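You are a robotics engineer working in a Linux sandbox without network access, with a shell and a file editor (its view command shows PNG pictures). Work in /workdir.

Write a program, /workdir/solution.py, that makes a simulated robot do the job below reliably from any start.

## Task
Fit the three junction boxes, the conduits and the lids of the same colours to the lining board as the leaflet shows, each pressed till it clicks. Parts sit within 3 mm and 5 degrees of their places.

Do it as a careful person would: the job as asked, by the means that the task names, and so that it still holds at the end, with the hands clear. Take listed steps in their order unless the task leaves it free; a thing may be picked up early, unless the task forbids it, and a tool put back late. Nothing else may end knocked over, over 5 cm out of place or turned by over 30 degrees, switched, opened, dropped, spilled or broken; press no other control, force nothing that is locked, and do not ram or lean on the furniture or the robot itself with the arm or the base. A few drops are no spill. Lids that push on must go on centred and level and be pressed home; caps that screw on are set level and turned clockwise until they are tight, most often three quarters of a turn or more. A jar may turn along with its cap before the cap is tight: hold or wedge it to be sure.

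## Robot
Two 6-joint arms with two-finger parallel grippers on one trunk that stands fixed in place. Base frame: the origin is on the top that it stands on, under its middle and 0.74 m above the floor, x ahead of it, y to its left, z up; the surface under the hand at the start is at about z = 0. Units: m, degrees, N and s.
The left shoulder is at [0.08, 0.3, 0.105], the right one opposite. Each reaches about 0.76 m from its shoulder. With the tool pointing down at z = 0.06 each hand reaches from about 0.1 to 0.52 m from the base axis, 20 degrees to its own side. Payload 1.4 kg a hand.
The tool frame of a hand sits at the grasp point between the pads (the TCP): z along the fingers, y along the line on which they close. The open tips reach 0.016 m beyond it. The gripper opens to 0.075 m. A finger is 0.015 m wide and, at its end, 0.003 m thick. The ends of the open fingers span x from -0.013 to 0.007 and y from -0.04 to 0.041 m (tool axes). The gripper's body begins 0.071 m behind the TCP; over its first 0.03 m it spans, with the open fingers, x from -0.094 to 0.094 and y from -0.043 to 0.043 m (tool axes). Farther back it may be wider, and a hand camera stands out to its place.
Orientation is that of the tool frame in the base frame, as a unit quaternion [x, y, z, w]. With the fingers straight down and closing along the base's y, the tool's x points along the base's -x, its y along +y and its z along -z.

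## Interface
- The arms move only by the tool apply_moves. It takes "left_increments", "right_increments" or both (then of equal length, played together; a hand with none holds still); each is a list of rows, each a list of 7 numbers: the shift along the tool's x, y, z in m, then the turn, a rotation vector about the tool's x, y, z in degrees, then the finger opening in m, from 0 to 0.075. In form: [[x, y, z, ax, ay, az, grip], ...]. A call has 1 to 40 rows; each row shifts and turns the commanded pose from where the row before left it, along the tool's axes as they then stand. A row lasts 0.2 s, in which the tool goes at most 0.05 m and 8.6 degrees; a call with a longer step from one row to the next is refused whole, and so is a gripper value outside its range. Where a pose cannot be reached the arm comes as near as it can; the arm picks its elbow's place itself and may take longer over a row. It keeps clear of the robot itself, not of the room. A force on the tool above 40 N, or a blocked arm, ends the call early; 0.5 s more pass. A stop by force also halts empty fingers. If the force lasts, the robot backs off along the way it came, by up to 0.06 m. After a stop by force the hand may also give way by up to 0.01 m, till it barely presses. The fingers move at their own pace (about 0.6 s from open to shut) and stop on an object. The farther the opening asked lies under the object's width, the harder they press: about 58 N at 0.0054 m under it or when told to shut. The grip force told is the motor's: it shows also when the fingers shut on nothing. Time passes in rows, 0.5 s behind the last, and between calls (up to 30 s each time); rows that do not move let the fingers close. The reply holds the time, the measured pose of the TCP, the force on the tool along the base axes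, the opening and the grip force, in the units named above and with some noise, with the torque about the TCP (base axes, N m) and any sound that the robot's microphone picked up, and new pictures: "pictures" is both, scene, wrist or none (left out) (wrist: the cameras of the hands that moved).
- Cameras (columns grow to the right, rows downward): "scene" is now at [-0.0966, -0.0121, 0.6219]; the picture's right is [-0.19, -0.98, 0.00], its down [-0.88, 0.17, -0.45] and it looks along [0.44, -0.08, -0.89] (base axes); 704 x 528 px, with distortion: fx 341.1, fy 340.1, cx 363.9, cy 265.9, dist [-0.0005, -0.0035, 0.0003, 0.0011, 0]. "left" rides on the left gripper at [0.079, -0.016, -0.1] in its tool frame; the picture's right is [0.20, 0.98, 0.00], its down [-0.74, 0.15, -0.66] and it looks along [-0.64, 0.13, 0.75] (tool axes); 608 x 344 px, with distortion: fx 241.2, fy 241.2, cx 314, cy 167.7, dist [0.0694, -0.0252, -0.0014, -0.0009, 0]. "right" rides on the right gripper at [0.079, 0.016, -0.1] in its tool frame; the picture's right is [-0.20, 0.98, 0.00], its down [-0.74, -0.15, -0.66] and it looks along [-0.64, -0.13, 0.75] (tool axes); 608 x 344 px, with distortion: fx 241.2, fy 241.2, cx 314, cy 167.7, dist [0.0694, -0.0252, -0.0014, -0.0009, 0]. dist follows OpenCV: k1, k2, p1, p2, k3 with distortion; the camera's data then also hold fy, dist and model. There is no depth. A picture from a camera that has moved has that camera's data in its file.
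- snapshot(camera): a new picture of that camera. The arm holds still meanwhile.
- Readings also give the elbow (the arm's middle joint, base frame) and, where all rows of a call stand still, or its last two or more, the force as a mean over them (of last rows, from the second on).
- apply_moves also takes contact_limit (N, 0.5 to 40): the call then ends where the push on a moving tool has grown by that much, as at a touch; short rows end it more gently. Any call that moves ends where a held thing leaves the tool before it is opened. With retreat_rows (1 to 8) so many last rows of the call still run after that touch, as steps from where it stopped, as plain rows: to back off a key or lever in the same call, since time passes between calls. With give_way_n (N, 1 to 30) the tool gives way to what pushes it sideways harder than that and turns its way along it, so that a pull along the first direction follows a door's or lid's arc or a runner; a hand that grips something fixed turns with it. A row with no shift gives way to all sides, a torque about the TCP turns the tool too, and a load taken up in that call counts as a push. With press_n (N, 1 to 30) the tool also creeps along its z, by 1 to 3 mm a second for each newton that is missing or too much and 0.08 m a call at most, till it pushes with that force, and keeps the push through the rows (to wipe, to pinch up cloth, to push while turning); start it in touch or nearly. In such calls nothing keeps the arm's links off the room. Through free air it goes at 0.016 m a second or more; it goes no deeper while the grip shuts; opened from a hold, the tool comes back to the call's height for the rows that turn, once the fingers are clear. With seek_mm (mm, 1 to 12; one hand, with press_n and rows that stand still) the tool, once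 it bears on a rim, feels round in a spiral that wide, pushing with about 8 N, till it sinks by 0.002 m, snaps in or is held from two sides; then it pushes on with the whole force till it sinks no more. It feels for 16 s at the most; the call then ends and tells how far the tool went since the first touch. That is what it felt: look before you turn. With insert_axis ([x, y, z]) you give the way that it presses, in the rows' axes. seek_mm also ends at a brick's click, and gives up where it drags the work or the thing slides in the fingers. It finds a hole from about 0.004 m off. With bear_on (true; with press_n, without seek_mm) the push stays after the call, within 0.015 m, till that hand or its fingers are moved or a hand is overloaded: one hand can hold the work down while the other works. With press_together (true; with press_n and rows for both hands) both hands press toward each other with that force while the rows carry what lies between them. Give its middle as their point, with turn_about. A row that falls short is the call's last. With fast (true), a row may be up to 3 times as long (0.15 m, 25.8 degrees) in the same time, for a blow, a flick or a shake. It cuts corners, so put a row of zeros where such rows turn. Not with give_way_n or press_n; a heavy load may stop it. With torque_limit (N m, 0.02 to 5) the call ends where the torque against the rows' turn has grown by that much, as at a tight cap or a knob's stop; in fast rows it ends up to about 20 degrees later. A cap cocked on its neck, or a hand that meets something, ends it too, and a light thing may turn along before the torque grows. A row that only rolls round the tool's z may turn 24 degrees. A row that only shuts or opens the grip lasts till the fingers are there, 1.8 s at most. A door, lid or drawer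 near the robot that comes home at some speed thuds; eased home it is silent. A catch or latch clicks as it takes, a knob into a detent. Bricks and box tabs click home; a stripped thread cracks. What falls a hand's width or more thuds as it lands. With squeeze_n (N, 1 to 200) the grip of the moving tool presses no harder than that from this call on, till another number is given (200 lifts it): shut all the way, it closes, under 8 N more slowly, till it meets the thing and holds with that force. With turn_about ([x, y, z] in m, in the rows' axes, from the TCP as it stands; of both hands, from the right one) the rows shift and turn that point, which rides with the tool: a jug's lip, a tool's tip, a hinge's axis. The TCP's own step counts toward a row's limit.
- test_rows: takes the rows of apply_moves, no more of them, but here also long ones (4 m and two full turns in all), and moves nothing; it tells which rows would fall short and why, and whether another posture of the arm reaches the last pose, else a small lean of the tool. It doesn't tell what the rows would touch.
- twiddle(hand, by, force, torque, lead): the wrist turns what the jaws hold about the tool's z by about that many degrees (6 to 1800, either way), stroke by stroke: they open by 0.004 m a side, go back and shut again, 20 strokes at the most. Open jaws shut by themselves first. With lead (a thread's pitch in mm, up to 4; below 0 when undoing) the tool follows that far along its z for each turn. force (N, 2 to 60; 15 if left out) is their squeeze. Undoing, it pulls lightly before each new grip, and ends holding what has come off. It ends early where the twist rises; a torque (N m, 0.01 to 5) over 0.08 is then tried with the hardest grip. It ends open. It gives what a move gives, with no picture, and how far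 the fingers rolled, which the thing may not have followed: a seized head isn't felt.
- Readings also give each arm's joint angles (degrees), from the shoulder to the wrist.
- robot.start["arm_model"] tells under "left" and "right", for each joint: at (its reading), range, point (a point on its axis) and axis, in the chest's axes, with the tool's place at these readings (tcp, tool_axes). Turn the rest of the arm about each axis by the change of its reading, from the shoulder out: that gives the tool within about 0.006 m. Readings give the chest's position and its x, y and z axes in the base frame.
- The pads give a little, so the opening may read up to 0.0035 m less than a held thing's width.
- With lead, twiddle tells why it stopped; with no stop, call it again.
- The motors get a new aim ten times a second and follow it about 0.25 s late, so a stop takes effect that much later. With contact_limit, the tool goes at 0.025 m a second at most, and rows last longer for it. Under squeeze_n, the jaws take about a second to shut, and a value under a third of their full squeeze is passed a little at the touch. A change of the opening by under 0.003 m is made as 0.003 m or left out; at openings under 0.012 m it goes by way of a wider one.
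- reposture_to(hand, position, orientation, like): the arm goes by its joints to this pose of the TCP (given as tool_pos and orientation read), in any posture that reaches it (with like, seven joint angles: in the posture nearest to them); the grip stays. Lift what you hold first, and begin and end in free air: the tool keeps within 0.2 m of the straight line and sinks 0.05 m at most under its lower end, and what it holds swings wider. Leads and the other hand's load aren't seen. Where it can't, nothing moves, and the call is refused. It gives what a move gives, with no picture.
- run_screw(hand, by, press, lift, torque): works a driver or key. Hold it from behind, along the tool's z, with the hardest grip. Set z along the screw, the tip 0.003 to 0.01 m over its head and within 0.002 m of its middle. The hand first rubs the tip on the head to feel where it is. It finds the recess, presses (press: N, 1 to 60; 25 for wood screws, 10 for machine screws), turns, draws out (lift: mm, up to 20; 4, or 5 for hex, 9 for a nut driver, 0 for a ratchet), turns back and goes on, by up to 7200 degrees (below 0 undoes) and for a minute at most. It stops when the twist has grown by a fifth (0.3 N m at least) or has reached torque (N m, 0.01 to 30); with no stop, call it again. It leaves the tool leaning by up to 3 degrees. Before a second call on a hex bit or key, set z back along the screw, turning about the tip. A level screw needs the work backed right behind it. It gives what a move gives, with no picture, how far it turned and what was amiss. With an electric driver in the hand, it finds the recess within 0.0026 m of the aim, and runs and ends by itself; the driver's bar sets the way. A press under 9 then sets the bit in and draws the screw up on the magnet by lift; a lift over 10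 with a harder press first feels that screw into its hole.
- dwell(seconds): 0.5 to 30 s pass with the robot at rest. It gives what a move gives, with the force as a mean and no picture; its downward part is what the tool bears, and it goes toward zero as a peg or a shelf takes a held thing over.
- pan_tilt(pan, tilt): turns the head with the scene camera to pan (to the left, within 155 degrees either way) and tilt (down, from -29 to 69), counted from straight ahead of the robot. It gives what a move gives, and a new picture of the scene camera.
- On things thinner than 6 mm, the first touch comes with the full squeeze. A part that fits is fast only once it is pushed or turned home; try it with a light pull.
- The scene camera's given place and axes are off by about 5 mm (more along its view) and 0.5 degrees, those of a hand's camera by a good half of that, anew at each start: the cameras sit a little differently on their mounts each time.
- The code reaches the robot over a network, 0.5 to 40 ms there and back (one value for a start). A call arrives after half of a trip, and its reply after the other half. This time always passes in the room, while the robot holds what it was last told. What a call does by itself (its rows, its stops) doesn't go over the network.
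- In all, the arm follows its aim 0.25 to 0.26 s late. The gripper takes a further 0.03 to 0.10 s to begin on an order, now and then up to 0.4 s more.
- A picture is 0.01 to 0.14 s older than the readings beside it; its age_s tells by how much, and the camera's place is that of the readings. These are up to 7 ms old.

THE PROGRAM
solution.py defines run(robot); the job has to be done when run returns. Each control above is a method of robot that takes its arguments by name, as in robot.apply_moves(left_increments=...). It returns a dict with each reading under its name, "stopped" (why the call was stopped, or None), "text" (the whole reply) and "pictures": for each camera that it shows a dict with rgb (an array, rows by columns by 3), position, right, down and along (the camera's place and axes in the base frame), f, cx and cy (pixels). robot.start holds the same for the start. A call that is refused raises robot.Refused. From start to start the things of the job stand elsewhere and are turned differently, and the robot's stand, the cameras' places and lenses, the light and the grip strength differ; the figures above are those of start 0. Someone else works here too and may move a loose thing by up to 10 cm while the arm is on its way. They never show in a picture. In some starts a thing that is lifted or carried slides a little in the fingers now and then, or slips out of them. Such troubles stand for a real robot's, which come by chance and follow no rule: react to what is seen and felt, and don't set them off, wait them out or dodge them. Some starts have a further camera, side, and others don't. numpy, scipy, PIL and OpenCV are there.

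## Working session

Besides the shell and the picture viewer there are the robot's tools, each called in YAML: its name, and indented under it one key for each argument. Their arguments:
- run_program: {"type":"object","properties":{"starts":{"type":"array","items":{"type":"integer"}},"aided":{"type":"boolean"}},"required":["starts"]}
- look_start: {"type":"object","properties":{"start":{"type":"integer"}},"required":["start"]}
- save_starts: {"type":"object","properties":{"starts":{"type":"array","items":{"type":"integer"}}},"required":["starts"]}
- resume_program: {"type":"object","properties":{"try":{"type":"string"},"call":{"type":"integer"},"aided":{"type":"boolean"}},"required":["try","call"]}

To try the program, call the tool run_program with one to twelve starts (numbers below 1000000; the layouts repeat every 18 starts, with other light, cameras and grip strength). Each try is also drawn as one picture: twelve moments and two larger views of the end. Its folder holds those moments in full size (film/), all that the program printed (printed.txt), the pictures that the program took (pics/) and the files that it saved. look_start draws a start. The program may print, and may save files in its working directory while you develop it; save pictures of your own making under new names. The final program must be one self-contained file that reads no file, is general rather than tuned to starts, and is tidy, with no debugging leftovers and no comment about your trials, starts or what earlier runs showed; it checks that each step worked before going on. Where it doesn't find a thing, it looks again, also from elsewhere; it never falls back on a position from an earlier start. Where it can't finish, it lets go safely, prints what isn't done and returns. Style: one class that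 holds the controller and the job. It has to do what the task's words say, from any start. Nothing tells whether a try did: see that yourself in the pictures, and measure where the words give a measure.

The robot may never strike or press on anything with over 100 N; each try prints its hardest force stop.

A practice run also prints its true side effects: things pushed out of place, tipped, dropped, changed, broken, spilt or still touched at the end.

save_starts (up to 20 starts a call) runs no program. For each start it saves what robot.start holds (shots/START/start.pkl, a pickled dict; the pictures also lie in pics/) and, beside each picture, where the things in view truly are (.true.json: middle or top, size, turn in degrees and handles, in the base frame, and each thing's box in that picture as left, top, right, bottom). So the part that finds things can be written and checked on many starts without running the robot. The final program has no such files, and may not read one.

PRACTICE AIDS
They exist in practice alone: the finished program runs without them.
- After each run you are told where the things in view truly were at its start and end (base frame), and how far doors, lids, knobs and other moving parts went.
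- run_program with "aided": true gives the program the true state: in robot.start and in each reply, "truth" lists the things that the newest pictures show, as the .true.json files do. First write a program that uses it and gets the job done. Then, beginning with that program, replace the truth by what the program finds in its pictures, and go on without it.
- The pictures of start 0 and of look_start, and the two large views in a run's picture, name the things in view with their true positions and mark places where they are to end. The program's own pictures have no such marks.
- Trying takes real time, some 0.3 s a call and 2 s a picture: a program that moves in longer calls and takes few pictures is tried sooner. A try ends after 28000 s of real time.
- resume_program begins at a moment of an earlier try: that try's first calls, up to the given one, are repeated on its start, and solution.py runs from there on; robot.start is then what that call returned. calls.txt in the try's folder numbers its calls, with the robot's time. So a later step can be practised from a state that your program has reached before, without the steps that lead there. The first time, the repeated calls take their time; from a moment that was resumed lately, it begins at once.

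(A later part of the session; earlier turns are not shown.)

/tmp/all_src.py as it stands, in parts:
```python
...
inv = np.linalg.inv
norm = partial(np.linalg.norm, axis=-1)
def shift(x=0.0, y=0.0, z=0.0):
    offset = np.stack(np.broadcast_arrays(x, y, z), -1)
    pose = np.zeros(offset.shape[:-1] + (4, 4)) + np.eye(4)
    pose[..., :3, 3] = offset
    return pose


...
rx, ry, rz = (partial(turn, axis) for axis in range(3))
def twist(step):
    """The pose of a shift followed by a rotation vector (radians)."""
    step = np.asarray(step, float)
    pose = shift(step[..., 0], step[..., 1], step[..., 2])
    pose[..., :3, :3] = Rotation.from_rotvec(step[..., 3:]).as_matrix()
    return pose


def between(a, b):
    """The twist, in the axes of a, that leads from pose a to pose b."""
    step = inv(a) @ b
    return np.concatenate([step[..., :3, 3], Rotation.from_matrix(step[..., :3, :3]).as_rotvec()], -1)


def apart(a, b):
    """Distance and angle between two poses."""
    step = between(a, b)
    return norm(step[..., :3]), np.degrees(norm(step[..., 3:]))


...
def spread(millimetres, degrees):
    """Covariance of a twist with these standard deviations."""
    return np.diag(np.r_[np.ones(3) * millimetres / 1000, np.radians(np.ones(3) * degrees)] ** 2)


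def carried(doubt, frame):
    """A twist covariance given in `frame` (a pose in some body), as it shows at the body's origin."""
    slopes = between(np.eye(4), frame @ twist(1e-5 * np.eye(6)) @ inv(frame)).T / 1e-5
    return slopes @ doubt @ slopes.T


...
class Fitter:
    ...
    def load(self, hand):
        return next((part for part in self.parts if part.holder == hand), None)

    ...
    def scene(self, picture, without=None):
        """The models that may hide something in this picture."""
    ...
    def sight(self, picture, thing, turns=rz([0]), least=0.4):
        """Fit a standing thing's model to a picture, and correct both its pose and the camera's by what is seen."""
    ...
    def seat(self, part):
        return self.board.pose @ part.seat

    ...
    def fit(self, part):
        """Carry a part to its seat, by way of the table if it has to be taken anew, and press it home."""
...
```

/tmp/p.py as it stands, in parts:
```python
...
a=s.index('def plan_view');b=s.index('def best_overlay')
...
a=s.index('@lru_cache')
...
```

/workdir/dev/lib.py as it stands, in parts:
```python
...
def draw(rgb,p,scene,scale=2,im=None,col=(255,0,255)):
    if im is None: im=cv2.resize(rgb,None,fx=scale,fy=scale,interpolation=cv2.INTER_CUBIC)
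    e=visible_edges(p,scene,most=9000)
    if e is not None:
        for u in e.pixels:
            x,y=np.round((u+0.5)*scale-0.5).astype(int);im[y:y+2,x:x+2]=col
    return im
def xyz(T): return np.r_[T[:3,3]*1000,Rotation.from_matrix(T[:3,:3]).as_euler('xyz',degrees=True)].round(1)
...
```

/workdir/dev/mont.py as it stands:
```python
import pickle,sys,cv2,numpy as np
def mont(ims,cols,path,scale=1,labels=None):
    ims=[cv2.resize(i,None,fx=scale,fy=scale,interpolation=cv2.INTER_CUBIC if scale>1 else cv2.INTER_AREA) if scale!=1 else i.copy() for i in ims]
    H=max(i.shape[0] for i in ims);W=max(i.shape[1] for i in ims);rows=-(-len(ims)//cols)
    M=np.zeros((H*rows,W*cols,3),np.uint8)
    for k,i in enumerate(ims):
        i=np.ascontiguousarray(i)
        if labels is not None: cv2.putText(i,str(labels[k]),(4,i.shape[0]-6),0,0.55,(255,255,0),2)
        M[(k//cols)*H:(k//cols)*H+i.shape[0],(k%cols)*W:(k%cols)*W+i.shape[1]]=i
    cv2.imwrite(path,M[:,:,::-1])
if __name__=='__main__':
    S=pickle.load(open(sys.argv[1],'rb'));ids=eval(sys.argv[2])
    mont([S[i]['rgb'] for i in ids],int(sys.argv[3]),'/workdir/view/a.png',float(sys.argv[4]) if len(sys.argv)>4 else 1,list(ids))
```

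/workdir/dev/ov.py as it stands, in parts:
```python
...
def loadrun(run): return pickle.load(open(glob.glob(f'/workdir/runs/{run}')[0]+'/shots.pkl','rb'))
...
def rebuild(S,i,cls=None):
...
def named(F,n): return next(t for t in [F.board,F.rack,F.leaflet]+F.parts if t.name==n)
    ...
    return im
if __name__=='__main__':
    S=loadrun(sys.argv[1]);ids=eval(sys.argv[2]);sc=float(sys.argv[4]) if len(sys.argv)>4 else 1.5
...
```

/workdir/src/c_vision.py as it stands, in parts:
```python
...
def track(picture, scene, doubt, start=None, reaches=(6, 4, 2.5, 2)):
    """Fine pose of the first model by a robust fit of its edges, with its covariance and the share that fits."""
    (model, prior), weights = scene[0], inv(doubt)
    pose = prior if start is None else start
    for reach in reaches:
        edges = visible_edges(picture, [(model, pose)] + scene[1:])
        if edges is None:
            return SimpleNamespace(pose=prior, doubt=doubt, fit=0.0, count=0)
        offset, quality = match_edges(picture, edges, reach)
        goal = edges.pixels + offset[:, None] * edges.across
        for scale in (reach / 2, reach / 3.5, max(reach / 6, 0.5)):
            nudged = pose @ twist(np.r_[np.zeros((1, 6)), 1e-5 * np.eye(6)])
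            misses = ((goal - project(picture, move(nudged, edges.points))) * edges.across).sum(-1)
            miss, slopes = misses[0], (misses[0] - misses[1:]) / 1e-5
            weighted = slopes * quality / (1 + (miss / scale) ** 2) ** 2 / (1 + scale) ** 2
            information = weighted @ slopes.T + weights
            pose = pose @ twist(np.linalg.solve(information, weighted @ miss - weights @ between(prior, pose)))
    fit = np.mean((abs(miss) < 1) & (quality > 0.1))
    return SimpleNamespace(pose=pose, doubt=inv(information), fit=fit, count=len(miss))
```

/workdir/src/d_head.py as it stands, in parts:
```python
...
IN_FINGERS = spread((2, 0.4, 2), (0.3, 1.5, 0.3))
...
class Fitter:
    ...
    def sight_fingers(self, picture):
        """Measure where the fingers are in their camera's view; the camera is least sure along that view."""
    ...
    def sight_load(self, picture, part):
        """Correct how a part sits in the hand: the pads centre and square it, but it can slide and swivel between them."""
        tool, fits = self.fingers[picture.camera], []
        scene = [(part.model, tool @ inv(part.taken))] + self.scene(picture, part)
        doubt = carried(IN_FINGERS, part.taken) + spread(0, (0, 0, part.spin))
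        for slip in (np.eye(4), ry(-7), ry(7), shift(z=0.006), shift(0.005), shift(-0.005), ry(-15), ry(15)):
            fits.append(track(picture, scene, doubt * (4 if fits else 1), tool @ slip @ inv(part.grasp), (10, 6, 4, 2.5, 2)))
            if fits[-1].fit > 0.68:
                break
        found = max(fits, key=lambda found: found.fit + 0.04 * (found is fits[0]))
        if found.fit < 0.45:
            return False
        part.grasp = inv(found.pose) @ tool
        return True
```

```bash
cd /workdir/runs && f() { grep -v "settle\|sight board" $1/log.txt | sed 's/  */ /g' | cut -c1-170; }; f 021_start20 | sed -n '/plan orange box/,/CHECK orange box/p' | tail -14; f 021_start20 | awk '/CHECK green box/{p=1} p{print} /CHECK orange lid/{exit}' | grep -v "glide True\| fingers" | head -120
```

```text
 pic10 load True fit 0.38 0.69 324 in tool [-6.2 -0.1 12.2 0.1 4.6 -0.1]
 pic11 load True fit 0.34 0.78 324 in tool [-6.6 -0.1 13. 0.1 4.8 -0.1]
 #45 glide True err [0.3 1.5 0.2] 0.44 F [3.1, 9.9, 2.7]
 #46 bear 3 True snaps 0 [-1.8 3.1 2.7 0.5 0.3 -0.3] F [1.5, 6.8, 3.0]
 #47 bear 8 True snaps 0 [-3.7 3. 0.4 0.7 0.7 -0. ] F [0.0, 2.1, 7.6]
 #48 bear 12 True snaps 0 [-3.2 2.6 -0.7 0.7 0.8 0.1] F [-0.3, 3.0, 13.3]
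 #49 bear 16 True snaps 0 [-5.4 1.9 -1.9 0.5 1. 0.4] F [-0.4, -5.5, 11.1]
 #50 apply_moves {} {'heard': 'snap'}
 #50 bear 20 True snaps 1 [-4.6 1.9 -3.3 0.4 1.2 0.4] F [0.6, 3.5, 19.3]
 #51 bear 1 True snaps 0 [-0.5 2.9 1.6 0.9 -0.2 0.2] F [1.7, 13.2, 4.1]
 #52 fingers 0.074 0.0741 0.1
 #53 glide True err [ 0.7 -0.6 3.4] 0.85 F [-1.4, -6.6, -2.6]
 pic12 #54 sight orange box True fit 0.97 365 moved [ 0.4 -2.5 -0.6 -0.5 0.3 -0.3] cam [-0. -0. -0. -0. 0. 0.]
 CHECK orange box None [-0. 0.5 1. 0.4 0.1 -0. ] t 129.1 real 206
 CHECK green box None [ 0.3 -0.2 0. -0.1 0.2 -0.2] t 226.3 real 381
 plan short conduit left final cost 0.4 q [-3. 33. 86. 60. 8. 78.] -> [-53. 39. 67. 53. -5. 55.] 2.4s
 end view [ 6. 3. -14. 16. -19. -6.]
 pic26 #115 sight short conduit True fit 0.85 0.83 0.88 0.69 0.76 0.70 0.70 0.68 0.73 0.67 0.75 117 moved [-1.7 4. 0. 0. 0. 2.7] cam [-2.7 -1.5 -1.1 -0. -0. 0.1]
 plan short conduit left final cost 0.4 q [-2. 29. 90. 56. 6. 84.] -> [-52. 37. 71. 50. -8. 60.] 2.5s
 pic27 #117 sight short conduit True fit 0.84 117 moved [ 0. -0.5 0. -0. 0. -0. ] cam [ 0.3 -0.7 -0.5 -0. 0. 0. ]
 pic28 load True fit 0.56 0.67 0.71 76 in tool [-1.5 0.1 1.6 -0. -0.9 0. ]
 pic29 load True fit 0.71 79 in tool [ 0.1 -0. 0.6 0. -0.2 -0. ]
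 pic30 load True fit 0.74 78 in tool [ 0.3 0. 0.7 -0. -0.1 -0. ]
 pic31 load True fit 0.70 79 in tool [ 0.2 0. 0.7 0. -0.1 0. ]
 #142 apply_moves {} {'heard': 'snap'}
 #142 bear 3 True snaps 1 [-1.5 2.2 3. 0.3 0.4 -0.1] F [-1.6, 2.6, -0.5]
 #143 bear 8 True snaps 0 [-1.6 2.4 1.2 0.7 0.5 -0.2] F [3.2, -3.5, 10.0]
 #144 bear 12 True snaps 0 [-2.6 2.4 0.3 0.6 0.3 -0.3] F [-1.1, 2.4, 11.9]
 #145 bear 16 True snaps 0 [-2.7 3.6 -1. 0.9 0.5 -0.2] F [-1.9, 1.5, 15.3]
 #146 bear 20 True snaps 0 [-3.6 4.6 -3.4 1.3 0.7 -0.3] F [1.3, -1.6, 20.7]
 #147 bear 25 True snaps 0 [-4.3 6. -5.7 1.8 1.1 -0.3] F [-2.6, 2.6, 21.7]
 #148 bear 30 True snaps 0 [ -6.4 5.9 -11.3 2.3 1.4 -0.5] F [0.1, -0.1, 28.0]
 #149 bear 1 True snaps 0 [-1.6 1.5 2.7 0. 0.3 -0.1] F [-3.7, 4.8, -0.3]
 pic32 load True fit 0.79 58 in tool [0.6 0. 1.2 0. 0.3 0. ]
 #153 apply_moves {} {'heard': 'pop'}
 pic33 load True fit 0.64 0.72 78 in tool [ 0.2 0.1 1.7 -0. -0.4 -0. ]
 pic34 load True fit 0.65 0.70 77 in tool [-1.4 0.1 1.7 -0. -0.7 0. ]
 pic35 load True fit 0.75 76 in tool [ 0.6 0. 1. -0. 0.1 -0. ]
 #166 apply_moves {} {'heard': 'snap'}
 #166 bear 3 True snaps 1 [-1.5 1.9 3.2 0.2 0.6 -0.5] F [-0.8, 0.7, -0.5]
 #167 bear 8 True snaps 0 [-1.6 2.4 1.1 0.5 0.5 -0.5] F [-1.9, 1.7, 6.8]
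 #168 bear 12 True snaps 0 [-3.1 2. 0.1 0.5 0.6 -0.6] F [-0.7, 1.2, 11.0]
 #169 bear 16 True snaps 0 [-3.6 2.8 -1. 1. 0.7 -0.7] F [1.3, -0.5, 15.0]
 #170 bear 20 True snaps 0 [-3.7 4. -2.4 1.4 0.9 -0.6] F [-1.9, 2.1, 17.7]
 #171 bear 25 True snaps 0 [-5.7 5. -5.5 1.7 1.2 -0.8] F [0.6, -0.7, 22.8]
 #172 bear 30 True snaps 0 [ -5.4 6.5 -11. 2.3 1.6 -0.7] F [1.6, -2.5, 26.1]
 #173 bear 1 True snaps 0 [-2.5 0.8 3.2 0.1 0.4 -0.5] F [-0.7, 0.9, 1.8]
 pic36 load True fit 0.74 54 in tool [0.7 0. 1.1 0. 0.2 0. ]
 #177 apply_moves {} {'heard': 'pop'}
 pic37 load True fit 0.64 0.70 77 in tool [ 0.7 0.2 1.8 -0. -0.2 -0.1]
 pic38 load True fit 0.72 80 in tool [ 1. 0.1 1. -0. 0.2 -0. ]
 #183 apply_moves {} {'heard': 'snap'}
 #183 bear 3 True snaps 1 [-2.7 1.7 2.9 -0.2 0.4 -0.5] F [-1.1, 1.1, 0.9]
 #184 bear 8 True snaps 0 [-2.6 2.1 0.9 0.1 0.6 -0.4] F [-0.7, 1.2, 9.9]
 #185 bear 12 True snaps 0 [-3.2 2.2 -0. 0.4 0.8 -0.6] F [1.1, -1.0, 13.1]
 #186 bear 16 True snaps 0 [-3.3 3.4 -1.3 0.6 0.9 -0.5] F [-0.6, 1.2, 16.3]
 #187 bear 20 True snaps 0 [-4.7 4.6 -3.8 1.1 1.2 -0.5] F [-0.8, 0.7, 20.2]
 #188 bear 25 True snaps 0 [-5.2 6. -6.1 1.6 1.6 -0.6] F [-1.6, 3.0, 23.1]
 #189 bear 30 True snaps 0 [ -6.5 6.1 -11.5 2. 1.7 -0.6] F [-0.3, 0.2, 26.9]
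 #190 bear 1 True snaps 0 [-3.3 1. 2.9 -0. 0.7 -0.5] F [1.5, -1.3, 3.6]
SETBACK #191 short conduit it does not click home
 #192 apply_moves {} {'heard': 'pop'}
 pic39 load False fit 0.22 0.30 0.31 0.29 0.30 0.29 0.33 0.31 85 in tool [ 1. 0.1 1. -0. 0.2 -0. ]
 pic40 #209 sight rack True fit 0.61 783 moved [ 0.4 2.5 0. 0. -0. -0. ] cam [-0.2 -0.2 0.2 0. 0. 0. ]
 pic41 #209 sight orange lid True fit 0.95 127 moved [ 0.3 -0.8 0. 0. 0. 1.1] cam [ 0.1 -0.1 -0. -0. -0. -0. ]
 pic41 #209 sight blue lid True fit 0.88 126 moved [ 1.5 -0.6 -0. 0. 0. 0.1] cam [ 0. 0. -0. 0. -0. -0.]
 pic41 #209 sight green lid True fit 0.78 128 moved [ 1. -0. 0. -0. 0. 1.3] cam [-0. -0.1 0. -0. 0. 0. ]
 plan short conduit right final cost 0.1 q [84. 32. 86. 54. 7. 55.] -> [ 31. 9. 105. 55. -3. -30.] 2.8s
 end view [ 1. 1. -13. 18. -8. -1.]
 pic43 #213 sight short conduit True fit 0.84 0.81 0.73 0.73 0.71 0.65 0.63 0.62 0.48 0.63 0.43 81 moved [ 7.5 3.1 0.1 0. -0. -2.9] cam [-1.1 -1.1 0.3 0.1 0. -0.1]
 plan short conduit right final cost 0.1 q [85. 32. 86. 54. 7. 51.] -> [ 32. 9. 105. 56. -3. -31.] 2.9s
 pic44 #215 sight short conduit True fit 0.85 117 moved [ 0. -0.5 0.2 0. -0. -0.4] cam [-0.1 -2.4 0.8 0. 0. -0. ]
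 pic45 load True fit 0.58 0.70 77 in tool [ 1.7 -0. -0.8 -0. -0.6 -0. ]
 pic46 load True fit 0.53 0.75 75 in tool [ 2.5 -0. -1.5 0. -1.1 0.1]
 pic47 load True fit 0.53 0.77 73 in tool [ 2.5 -0.1 -1.5 0. -1.2 0.2]
 #230 bear 3 True snaps 0 [-0.9 -1.1 6.4 -0.7 0.4 -0.3] F [-0.6, 0.2, 0.3]
 #231 apply_moves {} {'heard': 'snap'}
 #231 bear 8 True snaps 1 [-0.3 -1.1 0.6 -0.7 0.3 -0.1] F [1.1, 1.2, 8.4]
 #232 bear 12 True snaps 0 [-1.1 -0.5 -0.1 -0.7 0.2 0. ] F [1.2, 1.6, 11.8]
 #233 bear 16 True snaps 0 [-0.8 -1.5 -0.5 -0.7 0.2 -0.1] F [0.3, 0.9, 15.2]
 #234 bear 20 True snaps 0 [-1.1 -1.6 -1.2 -0.6 0. -0.1] F [-0.8, 1.2, 19.7]
 #235 bear 25 True snaps 0 [-1. -1.6 -1.5 -0.7 0.2 -0.1] F [-1.1, 0.1, 22.4]
 #236 bear 30 True snaps 0 [-2. -1.9 -4.4 -0.9 0.6 0. ] F [-1.8, -0.3, 24.3]
 #237 bear 1 True snaps 0 [-0.6 -0.9 1.3 -0.5 -0.1 -0.1] F [-1.8, -0.2, 0.8]
 pic48 #240 sight short conduit True fit 0.83 93 moved [-0.5 1. 1. 0.1 0.5 0.2] cam [-0. -0. 0. -0. 0. -0.]
 CHECK short conduit None [-1.1 0.1 2.3 -0.4 0.5 0.1] t 531.2 real 926
 plan medium conduit left final cost 0.0 q [ 9. 11. 113. 47. -3. -4.] -> [-63. 15. 99. 53. 3. -24.] 2.2s
 end view [ 0. 1. -10. 29. 3. -0.]
 pic49 #245 sight medium conduit True fit 0.99 0.90 0.99 0.91 0.95 0.89 0.91 0.90 0.88 0.90 0.89 168 moved [-4.9 2.7 1. -0. 0.3 -0.3] cam [-0.8 -0.3 0.4 0. -0. 0. ]
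 plan medium conduit left final cost 0.0 q [ 10. 11. 113. 47. -3. -5.] -> [-62. 15. 99. 53. 3. -24.] 2.3s
 pic50 #247 sight medium conduit True fit 0.96 144 moved [-0. 1. -0.2 0. 0.5 0.3] cam [-0.3 0.3 -0. -0. -0. -0. ]
 pic51 load True fit 0.78 76 in tool [0.1 0.2 0.4 0. 0.3 0.1]
 pic52 load True fit 0.72 88 in tool [ 0.1 0.2 0.1 -0. 0.2 0.1]
 #258 apply_moves {} {'heard': 'snap'}
 #258 bear 3 True snaps 1 [ 0.9 2.1 3.5 0.3 -0.2 -0.4] F [-0.7, 2.9, -0.2]
 #259 bear 8 True snaps 0 [ 1.2 2.2 2.5 0.5 -0.2 -0.3] F [-1.9, 2.0, 8.0]
 #260 bear 12 True snaps 0 [ 1.4 2.2 2.1 0.6 -0.3 -0.3] F [-0.4, 1.0, 13.3]
 #261 bear 16 True snaps 0 [ 1.6 2.8 1.4 0.7 -0.2 -0.3] F [-1.3, 1.1, 17.2]
 #262 bear 20 True snaps 0 [ 1.6 3. 0.9 0.8 -0.3 -0.3] F [-0.5, 1.0, 21.3]
 #263 bear 25 True snaps 0 [ 2.8 3.8 -1.4 1. -0.7 -0.2] F [-0.6, 0.8, 23.9]
 #264 bear 30 True snaps 0 [ 3.5 4.4 -5.4 1.5 -1.2 -0.3] F [-0.4, 1.1, 28.0]
 #265 bear 1 True snaps 0 [ 1.8 0.8 3.5 0.2 -0.2 -0.2] F [-0.8, 0.3, 3.9]
 #266 apply_moves {} {'heard': 'pop'}
 pic53 load True fit 0.69 88 in tool [ 0.1 0.2 0.1 -0. 0.2 0.1]
 pic54 load True fit 0.69 88 in tool [ 0. 0.2 0.1 -0. 0.2 0.1]
 #273 bear 3 True snaps 0 [ 0.6 1.8 5.6 0.3 0.1 -0.3] F [2.0, -1.8, 1.3]
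 #274 apply_moves {} {'heard': 'snap'}
 #274 bear 8 True snaps 1 [ 1.3 1.4 2.2 0.6 -0.2 -0. ] F [0.1, -1.4, 9.5]
 #275 bear 12 True snaps 0 [ 1.4 1.7 1.3 0.7 -0.3 0.1] F [-0.8, -1.1, 12.0]
 #276 bear 16 True snaps 0 [ 1.2 3. 0.8 0.8 -0.2 -0.2] F [0.7, 1.2, 14.9]
 #277 bear 20 True snaps 0 [ 1.6 2.5 0.3 0.9 -0.3 -0. ] F [0.3, -1.1, 19.5]
 #278 bear 25 True snaps 0 [ 3. 3.8 -1.9 1.2 -0.8 0.1] F [-0.4, -0.3, 24.6]
 #279 bear 30 True snaps 0 [ 3.2 5.2 -5.6 1.6 -1.3 -0.2] F [-0.9, 2.2, 26.0]
 #280 bear 1 True snaps 0 [ 0.8 1.4 3.1 0.4 -0.3 0. ] F [1.0, -1.2, 2.8]
 pic55 #283 sight medium conduit True fit 0.98 126 moved [-0.4 0.6 -0.5 0. 0.1 0.2] cam [ 0. 0. 0. 0. -0. -0.]
 CHECK medium conduit None [ 1.2 0.8 2.7 0.4 -0.4 0.2] t 623.7 real 1102
 plan long conduit left final cost 0.2 q [ 27. 21. 102. 50. -8. -43.] -> [-43. 27. 82. 57. -1. -43.] 1.6s
 end view [ 4. -1. -4. 24. 23. -2.]
 pic56 #285 sight long conduit True fit 1.00 0.96 1.00 1.00 0.92 1.00 0.91 0.92 0.88 0.88 0.88 139 moved [ 7.7 -0.5 0. -0. -0. 0.4] cam [-0.6 1.7 1.4 -0.1 0. 0.1]
 plan long conduit left final cost 0.1 q [ 29. 20. 104. 49. -8. -44.] -> [-43. 28. 81. 57. -1. -43.] 1.4s
 pic57 #287 sight long conduit True fit 0.92 173 moved [ 0. 0.1 -0.1 -0. -0. 0.1] cam [-0.1 1. -0.5 -0. -0. -0. ]
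 pic58 load True fit 0.93 71 in tool [-0. 0.1 -0. 0. 0.2 0.1]
 pic59 load True fit 0.65 0.79 91 in tool [ 0.2 0.4 1.2 -0. -0.8 0.1]
 pic60 load True fit 0.65 0.81 89 in tool [ 0.2 0.4 1.2 -0. -0.8 0.1]
 pic61 load True fit 0.63 0.79 90 in tool [ 0.2 0.4 1.3 -0. -0.8 0.1]
 #310 bear 3 True snaps 0 [ 1.3 1.2 4.6 0.2 0.2 -0.4] F [-1.2, 1.8, -0.9]
 #311 apply_moves {} {'heard': 'snap'}
 #311 bear 8 True snaps 1 [ 1.3 1.5 0. 0.6 -0.1 -0.2] F [-2.9, 2.5, 4.9]
 #312 bear 12 True snaps 0 [ 1.4 1.9 -0.4 0.7 -0.1 -0.1] F [-0.1, 0.5, 11.0]
 #313 bear 16 True snaps 0 [ 1.1 2.2 -1.5 0.7 -0.1 -0.2] F [0.6, 0.9, 14.5]
 #314 bear 20 True snaps 0 [ 1.5 2.5 -2.3 0.7 -0.2 -0.3] F [0.8, 0.1, 18.5]
 #315 bear 25 True snaps 0 [ 2.3 4.3 -4.5 1.3 -0.5 -0.2] F [2.4, -0.4, 22.7]
 #316 bear 30 True snaps 0 [ 3.6 4.9 -8.5 1.7 -1.1 -0.2] F [1.8, -0.7, 26.7]
 #317 bear 1 True snaps 0 [ 3. -0.5 1.5 0.2 -0.2 -0. ] F [-0.6, -0.3, 1.3]
```

```bash
cd /workdir/runs && f() { grep -v "settle\|sight board" $1/log.txt | sed 's/  */ /g' | cut -c1-190; }; f 021_start22 | awk '/CHECK green box/{p=1} p{print} /SETBACK #207/{exit}' | grep -v "bear [12][0-9]\|lid True\|rack True" | head -60; echo; f 021_start26 | grep "orange lid" | head -8; f 021_start22 | tail -8
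```

```text
 CHECK green box None [ 0.1 -0. 0.7 0. 0. 0.1] t 305.7 real 518
 plan short conduit right final cost 1.0 q [18. 43. 70. 66. 21. 76.] -> [ -6. -5. 123. 46. 1. 10.] 2.0s
 end view [-5. -3. -8. 13. 1. 6.]
 pic32 #147 sight short conduit True fit 0.74 0.85 0.68 0.86 0.51 0.60 0.38 0.31 0.31 0.40 0.32 74 moved [10.8 -4.1 0.1 0. -0. 4.2] cam [ 1.1 -1.2 -0.2 0.1 -0.1 0.1]
 plan short conduit right final cost 1.9 q [16. 45. 68. 67. 30. 81.] -> [ -6. -11. 130. 37. 3. 10.] 1.9s
 pic33 #149 sight short conduit True fit 1.00 51 moved [ 0. -1.3 0.1 -0. -0. 0.2] cam [ 0.1 -0.8 -0.3 0. -0. 0. ]
 #153 glide True err [0.1 0.4 4.1] 0.67 F [1.0, 1.4, 1.3]
 #154 fingers 0 0.0184 53.3
 #155 glide True err [-1. -0.9 -2. ] 0.69 F [1.1, 0.0, -1.6]
 pic34 load True fit 0.89 76 in tool [ 2.4 -0.1 -0.9 0. -0.6 -0. ]
 pic35 load True fit 0.87 75 in tool [ 2.2 -0.1 -1.1 0. -0.7 0. ]
 #160 glide True err [ 0. -0.2 -1.6] 0.52 F [0.1, -0.8, 0.7]
 #161 bear 3 True snaps 0 [-4.4 0.8 8.2 0.2 1. -0.5] F [-3.3, 0.3, 3.4]
 #162 bear 8 True snaps 0 [-4.2 0.7 7.8 0.3 0.4 -0.3] F [-3.4, 0.9, 14.2]
 #163 bear 1 True snaps 0 [-3.5 0.9 8. 0.2 0.1 -0.3] F [-3.3, -0.2, 6.6]
 #164 glide True err [0.2 0.2 1.4] 0.27 F [-2.3, -0.6, -3.0]
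 pic36 load False fit 0.27 0.28 0.25 0.28 0.28 0.31 0.22 0.25 83 in tool [ 2.2 -0.1 -1.1 0. -0.7 0. ]
SETBACK #165 short conduit it is not seen in the hand
 pic37 load False fit 0.14 0.11 0.20 0.14 0.12 0.22 0.17 0.42 76 in tool [ 2.2 -0.1 -1.1 0. -0.7 0. ]
 #171 glide True err [-0.4 0.8 11. ] 0.61 F [-0.3, -4.0, 14.5]
 #172 fingers 0.038 0.0383 0.1
 #173 glide True err [ 0.4 -3.1 -14.7] 1.94 F [-0.4, 1.9, -1.8]
 plan short conduit right final cost 0.0 q [80. 28. 94. 49. -1. 5.] -> [ -5. 2. 114. 55. 0. 10.] 1.7s
 end view [ -0. 0. -13. 23. -0. 0.]
 pic41 #189 sight short conduit False fit 0.29 0.30 0.38 0.30 0.31 0.23 0.30 0.27 0.25 0.31 0.25 116 moved [0. 0. 0. 0. 0. 0.] cam [ 0. -0. -0. -0. 0. -0.]
SETBACK #189 short conduit it is not where it was seen
 #190 fingers 0.0851 0.0751 0.1
 #191 glide True err [ 0.2 -1.7 -4.3] 0.75 F [-1.4, -2.9, -1.0]
 plan short conduit right final cost 0.0 q [80. 28. 94. 49. -1. 5.] -> [ -5. 2. 114. 55. 0. 10.] 1.8s
 end view [ -0. 0. -13. 23. -0. 0.]
 pic45 #207 sight short conduit False fit 0.24 0.32 0.35 0.26 0.36 0.22 0.32 0.23 0.25 0.34 0.18 116 moved [-0. 0. 0. 0. 0. 0.] cam [ 0. 0. 0. 0. 0. -0.]
SETBACK #207 short conduit it is not where it was seen

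 pic1 #13 sight orange lid True fit 0.96 122 moved [ 1.2 -1.2 0. 0. 0. -0.2] cam [-0. -0.2 0. -0. 0. -0. ]
 plan orange lid right final cost 2.3 q [-11. 21. 108. 11. 10. 8.] -> [69. 38. 65. 36. 4. 0.] 0.1s
 pic47 #232 sight orange lid False fit 0.00 0 moved [ 0. 0. 0. 0. 0. -0.] cam [ 0. 0. -0. 0. 0. -0.]
SETBACK #232 orange lid it is not where it was seen
 pic49 #245 sight orange lid True fit 0.96 122 moved [ 0.8 -1.1 0. 0. 0. -0.4] cam [ 0.2 -0.4 0.1 -0. -0. 0. ]
 plan orange lid right final cost 2.3 q [-11. 21. 108. 10. 10. 7.] -> [69. 38. 65. 36. 4. 0.] 0.1s
 pic51 #248 sight orange lid False fit 0.00 0 moved [-0. -0. 0. 0. 0. -0.] cam [ 0. 0. 0. -0. 0. 0.]
SETBACK #248 orange lid it is not where it was seen
 #380 bear 12 True snaps 0 [ 5.9 4.8 -1. 1.3 -1.4 -0.1] F [-0.9, 1.6, 11.3]
 #381 bear 16 True snaps 0 [ 7.7 5.2 -2.8 1.5 -1.7 0.1] F [-1.6, 2.7, 14.1]
 #382 apply_moves {} STOP stopped in row 6 (left hand): the arm was blocked; the commanded pose is now the measured one {}
 #382 bear 20 False snaps 0 [ 6.2 2.8 2.8 0.8 -1.1 0.3] F [1.1, -1.2, 1.0]
 #383 bear 1 True snaps 0 [ 5.3 3.6 2.3 0.8 -1.1 0.2] F [0.3, -1.0, 5.5]
 #384 glide True err [ -0.1 -0.1 -37.6] 2.77 F [-2.1, 5.7, -12.6]
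SETBACK #384 long conduit it does not click home
 #385 apply_moves {} STOP stopped in row 6 (left hand): the force on the tool passed its limit at 40 N (the readings are from after the stop); the commanded pose is now the measured one {}
```

```bash
cd /workdir/dev && OMP_NUM_THREADS=1 python3 ov.py 021_start22 '[32,33,34,35,36,41]' 3 1.1
```

```text
(no output)
```

View /workdir/view/a.png

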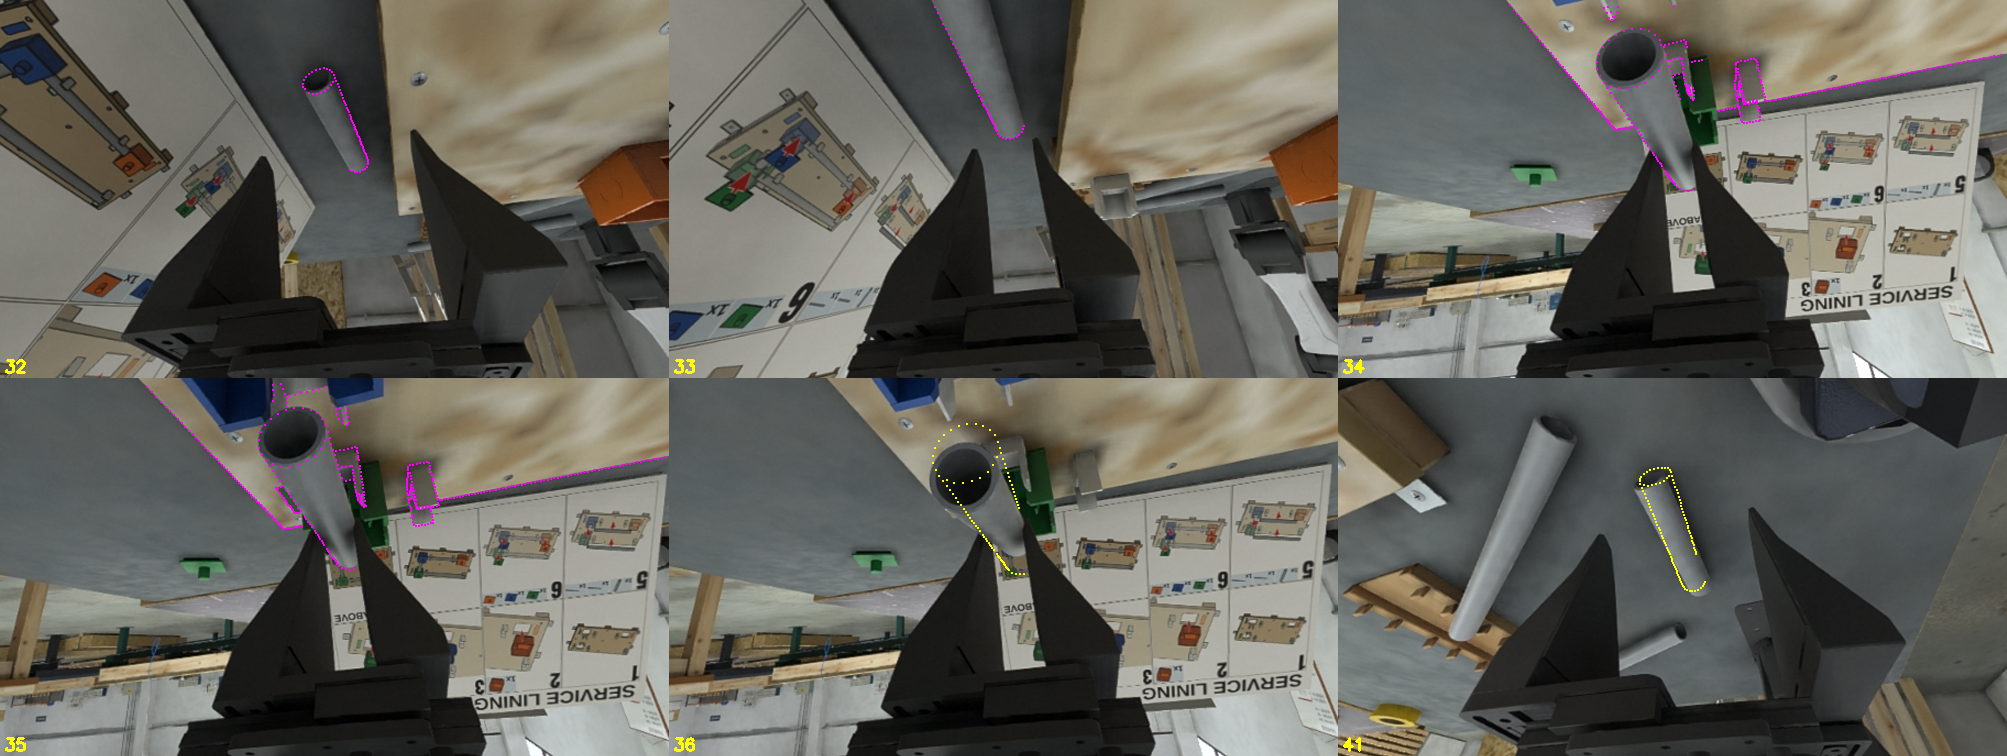

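```bash
cd /workdir/dev && cat > t39.py <<'E'
from ov import *
import lib
S=loadrun('021_start22');ims=[]
for i in (41,45):
    F,p=rebuild(S,i);t=F.parts[3];print(np.sqrt(t.doubt.diagonal()))
    _a=lib.align
    def al(pic,scene,doubt,count=1500):
        r=_a(pic,scene,doubt,count);print(np.sqrt(doubt.diagonal()),xyz(inv(scene[0][1])@r))
        ims.append(draw(p.rgb,p,scene,3)[150:700,700:1150]);ims.append(draw(p.rgb,p,[(t.model,r)],3)[150:700,700:1150]);return r
    lib.align=al;F.sight(p,t,t.turns);lib.align=_a
mont(ims,4,'/workdir/view/a.png',1,range(4))
E
OMP_NUM_THREADS=1 python3 t39.py
```

```text
[0.008  0.006  0.0007 0.0002 0.0087 0.0524]
[0.0095 0.008  0.0049 0.0128 0.0154 0.0539] [16.3 -4.4  3.6 -0.3  0.7  7.7]
[0.008  0.006  0.0007 0.0002 0.0087 0.0524]
[0.0095 0.008  0.0049 0.0128 0.0154 0.0539] [16.9 -4.3  2.9  0.4  1.1  7.2]
```

View /workdir/view/a.png

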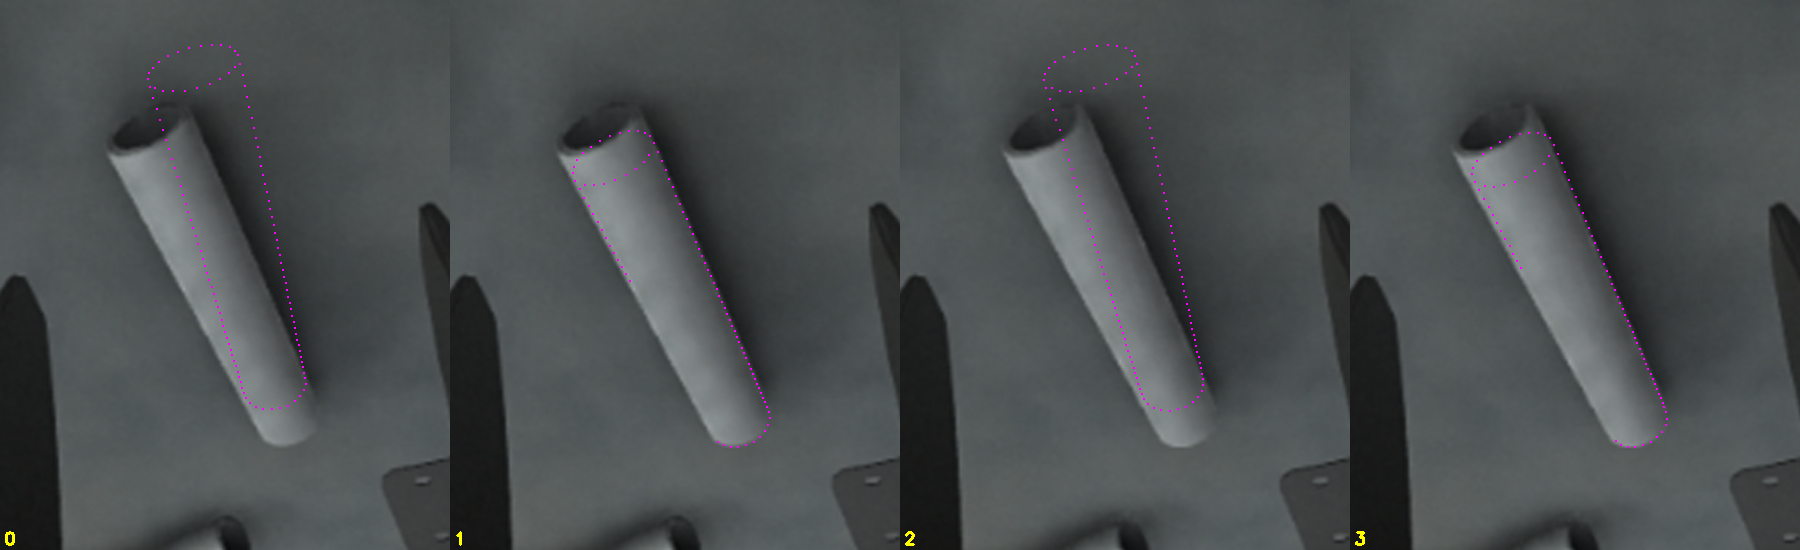

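```bash
cd /workdir/dev && cat > reg.py <<'E'
# usage: reg.py tag runs...  -> replays all wrist sightings
from ov import *
import lib
LAST=[];_t=lib.track
def tr(*a,**k):
    r=_t(*a,**k);LAST.append(r);return r
lib.track=tr
def replay(run,only=None):
    S=loadrun(run);out={}
    for i,s in enumerate(S):
        if s['camera']=='scene' or not s['notes']: continue
        if only and not any(only in n[0] for n in s['notes']): continue
        F,p=rebuild(S,i)
        for name,T,ok in s['notes']:
            LAST.clear()
            if name=='fingers': r=F.sight_fingers(p);kind='fingers'
            else:
                t=named(F,name);t0=time.time()
                if t.holder: r=F.sight_load(p,t);kind='held '+t.kind
                elif name=='board': r=F.sight(p,t);kind='board'
                else:
                    seated=norm((inv(F.seat(t))@t.pose)[:3,3])<0.015
                    second=t.kind=='conduit' and t.doubt[0,0]<1e-6
                    if seated: t.doubt=spread(3,3)
                    r=F.sight(p,t,t.turns[:1] if seated or second else t.turns);kind=('seated ' if seated else 'loose ')+t.kind
            f=max(LAST,key=lambda f:f.fit);out[run,i,name]=(kind,r,f.fit,f.pose,ok,T)
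    return out
if __name__=='__main__':
    from multiprocessing import Pool
    R={}
    for o in Pool(2).map(replay,sys.argv[2:]): R.update(o)
    pickle.dump(R,open('/tmp/reg_%s.pkl'%sys.argv[1],'wb'))
    for kind in sorted({v[0] for v in R.values()}):
        V={k:v for k,v in R.items() if v[0]==kind};fit=np.array([v[2] for v in V.values()])
        d=np.array([apart(v[3],v[5])[0]*1000 if v[5] is not None else 0 for v in V.values()])
        print('%-15s n%3d fit %.3f low %d  d50 %.1f'%(kind,len(V),fit.mean(),(fit<0.5).sum(),np.median(d)),'fail',[(k[0][-2:],k[1]) for k,v in V.items() if not v[1]],'moved',[(k[0][-2:],k[1],round(x)) for (k,v),x in zip(V.items(),d) if x>3 and v[1] and v[4]])
E
export OMP_NUM_THREADS=1; time python3 reg.py a 021_start20 021_start22 021_start26
cd .. && python3 - <<'E'
p='src/c_vision.py';s=open(p).read()
s=s.replace("weighted = slopes * quality / (1 + (miss / scale) ** 2) ** 2 / (1 + scale) ** 2","weighted = 0.45 * slopes * quality / (1 + (miss / scale) ** 2) ** 2")
open(p,'w').write(s)
p='src/d_head.py';s=open(p).read()
a=s.index("        tool, fits = self.fingers[picture.camera], []");b=s.index("            if fits[-1].fit > 0.68")
s=s[:a]+'''        tool, others, fits = self.fingers[picture.camera], self.scene(picture, part), []
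        squared = part.taken @ twist(between(part.taken, part.grasp) * (1, 0, 1, 0, 1, 0))
        doubt = carried(IN_FINGERS, squared) + spread(0, (0, 0, part.spin))
        for slip in (np.eye(4), ry(-7), ry(7), shift(z=0.006), shift(0.005), shift(-0.005), shift(z=0.012), ry(-15), ry(15)):
            scene = [(part.model, tool @ slip @ inv(squared))] + others
            fits.append(track(picture, scene, doubt * (4 if fits else 1), tool @ slip @ inv(part.grasp), (10, 6, 4, 2.5, 2)))
'''+s[b:]
open(p,'w').write(s)
E
cd dev; python3 reg.py b 021_start20 021_start22 021_start26
```

```text
board           n123 fit 0.792 low 2  d50 0.0 fail [('22', 74)] moved []
fingers         n  6 fit 0.785 low 0  d50 0.0 fail [] moved []
held box        n 28 fit 0.730 low 0  d50 0.0 fail [] moved []
held conduit    n 52 fit 0.705 low 5  d50 0.0 fail [('20', 39), ('22', 36), ('22', 37), ('22', 58), ('22', 59)] moved []
held lid        n 14 fit 0.715 low 0  d50 0.0 fail [] moved []
loose box       n 28 fit 0.882 low 0  d50 0.0 fail [] moved []
loose conduit   n 25 fit 0.819 low 5  d50 0.0 fail [('22', 41), ('22', 45), ('22', 49)] moved []
loose lid       n 15 fit 0.515 low 6  d50 0.0 fail [('26', 47), ('26', 51), ('26', 55), ('26', 59), ('26', 63)] moved []
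seated box      n  9 fit 0.895 low 0  d50 0.0 fail [] moved []
seated conduit  n  7 fit 0.887 low 0  d50 0.0 fail [] moved []
seated lid      n  5 fit 0.751 low 0  d50 0.0 fail [] moved []
board           n123 fit 0.798 low 1  d50 0.0 fail [('22', 74)] moved []
fingers         n  6 fit 0.802 low 0  d50 0.1 fail [] moved []
held box        n 28 fit 0.737 low 0  d50 0.2 fail [] moved []
held conduit    n 52 fit 0.786 low 0  d50 0.8 fail [] moved [('22', 55, 4), ('22', 56, 3), ('22', 57, 5), ('22', 77, 4)]
held lid        n 14 fit 0.736 low 0  d50 0.4 fail [] moved []
loose box       n 28 fit 0.887 low 0  d50 0.0 fail [] moved []
loose conduit   n 25 fit 0.857 low 1  d50 0.1 fail [('22', 54)] moved [('22', 53, 3), ('26', 31, 4)]
loose lid       n 15 fit 0.536 low 5  d50 0.0 fail [('26', 47), ('26', 51), ('26', 55), ('26', 59), ('26', 63)] moved [('20', 76, 5)]
seated box      n  9 fit 0.893 low 0  d50 0.0 fail [] moved []
seated conduit  n  7 fit 0.878 low 0  d50 0.1 fail [] moved []
seated lid      n  5 fit 0.745 low 0  d50 0.1 fail [] moved []
real	1m1.558s
user	1m39.039s
sys	0m1.:00s
```

```bash
cd /workdir/dev && cat > rv.py <<'E'
# rv.py tag "[(run,pic),...]" : magenta = replayed fit, yellow = recorded
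from ov import *
R=pickle.load(open('/tmp/reg_%s.pkl'%sys.argv[1],'rb'));ims=[];lab=[]
for r,i in eval(sys.argv[2]):
    for (run,j,name),v in R.items():
        if run.endswith(str(r)) and j==i and (name!='board' or len([k for k in R if k[:2]==(run,j)])==1):
            F,p=rebuild(loadrun(run),i);t=named(F,name);im=None
            if v[5] is not None: im=draw(p.rgb,p,[(t.model,v[5])]+F.scene(p,t),2,None,(255,255,0))
            im=draw(p.rgb,p,[(t.model,v[3])]+F.scene(p,t),2,im);ims.append(im[:480,400:850] if name!='board' else cv2.resize(im,(450,480)));lab.append('%s/%d %.2f'%(r,i,v[2]))
mont(ims,min(4,len(ims)),'/workdir/view/a.png',1,lab)
E
OMP_NUM_THREADS=1 python3 rv.py b "[(22,53),(22,54),(22,55),(22,57),(22,77),(20,76),(26,31),(22,74)]"
```

```text
(no output)
```

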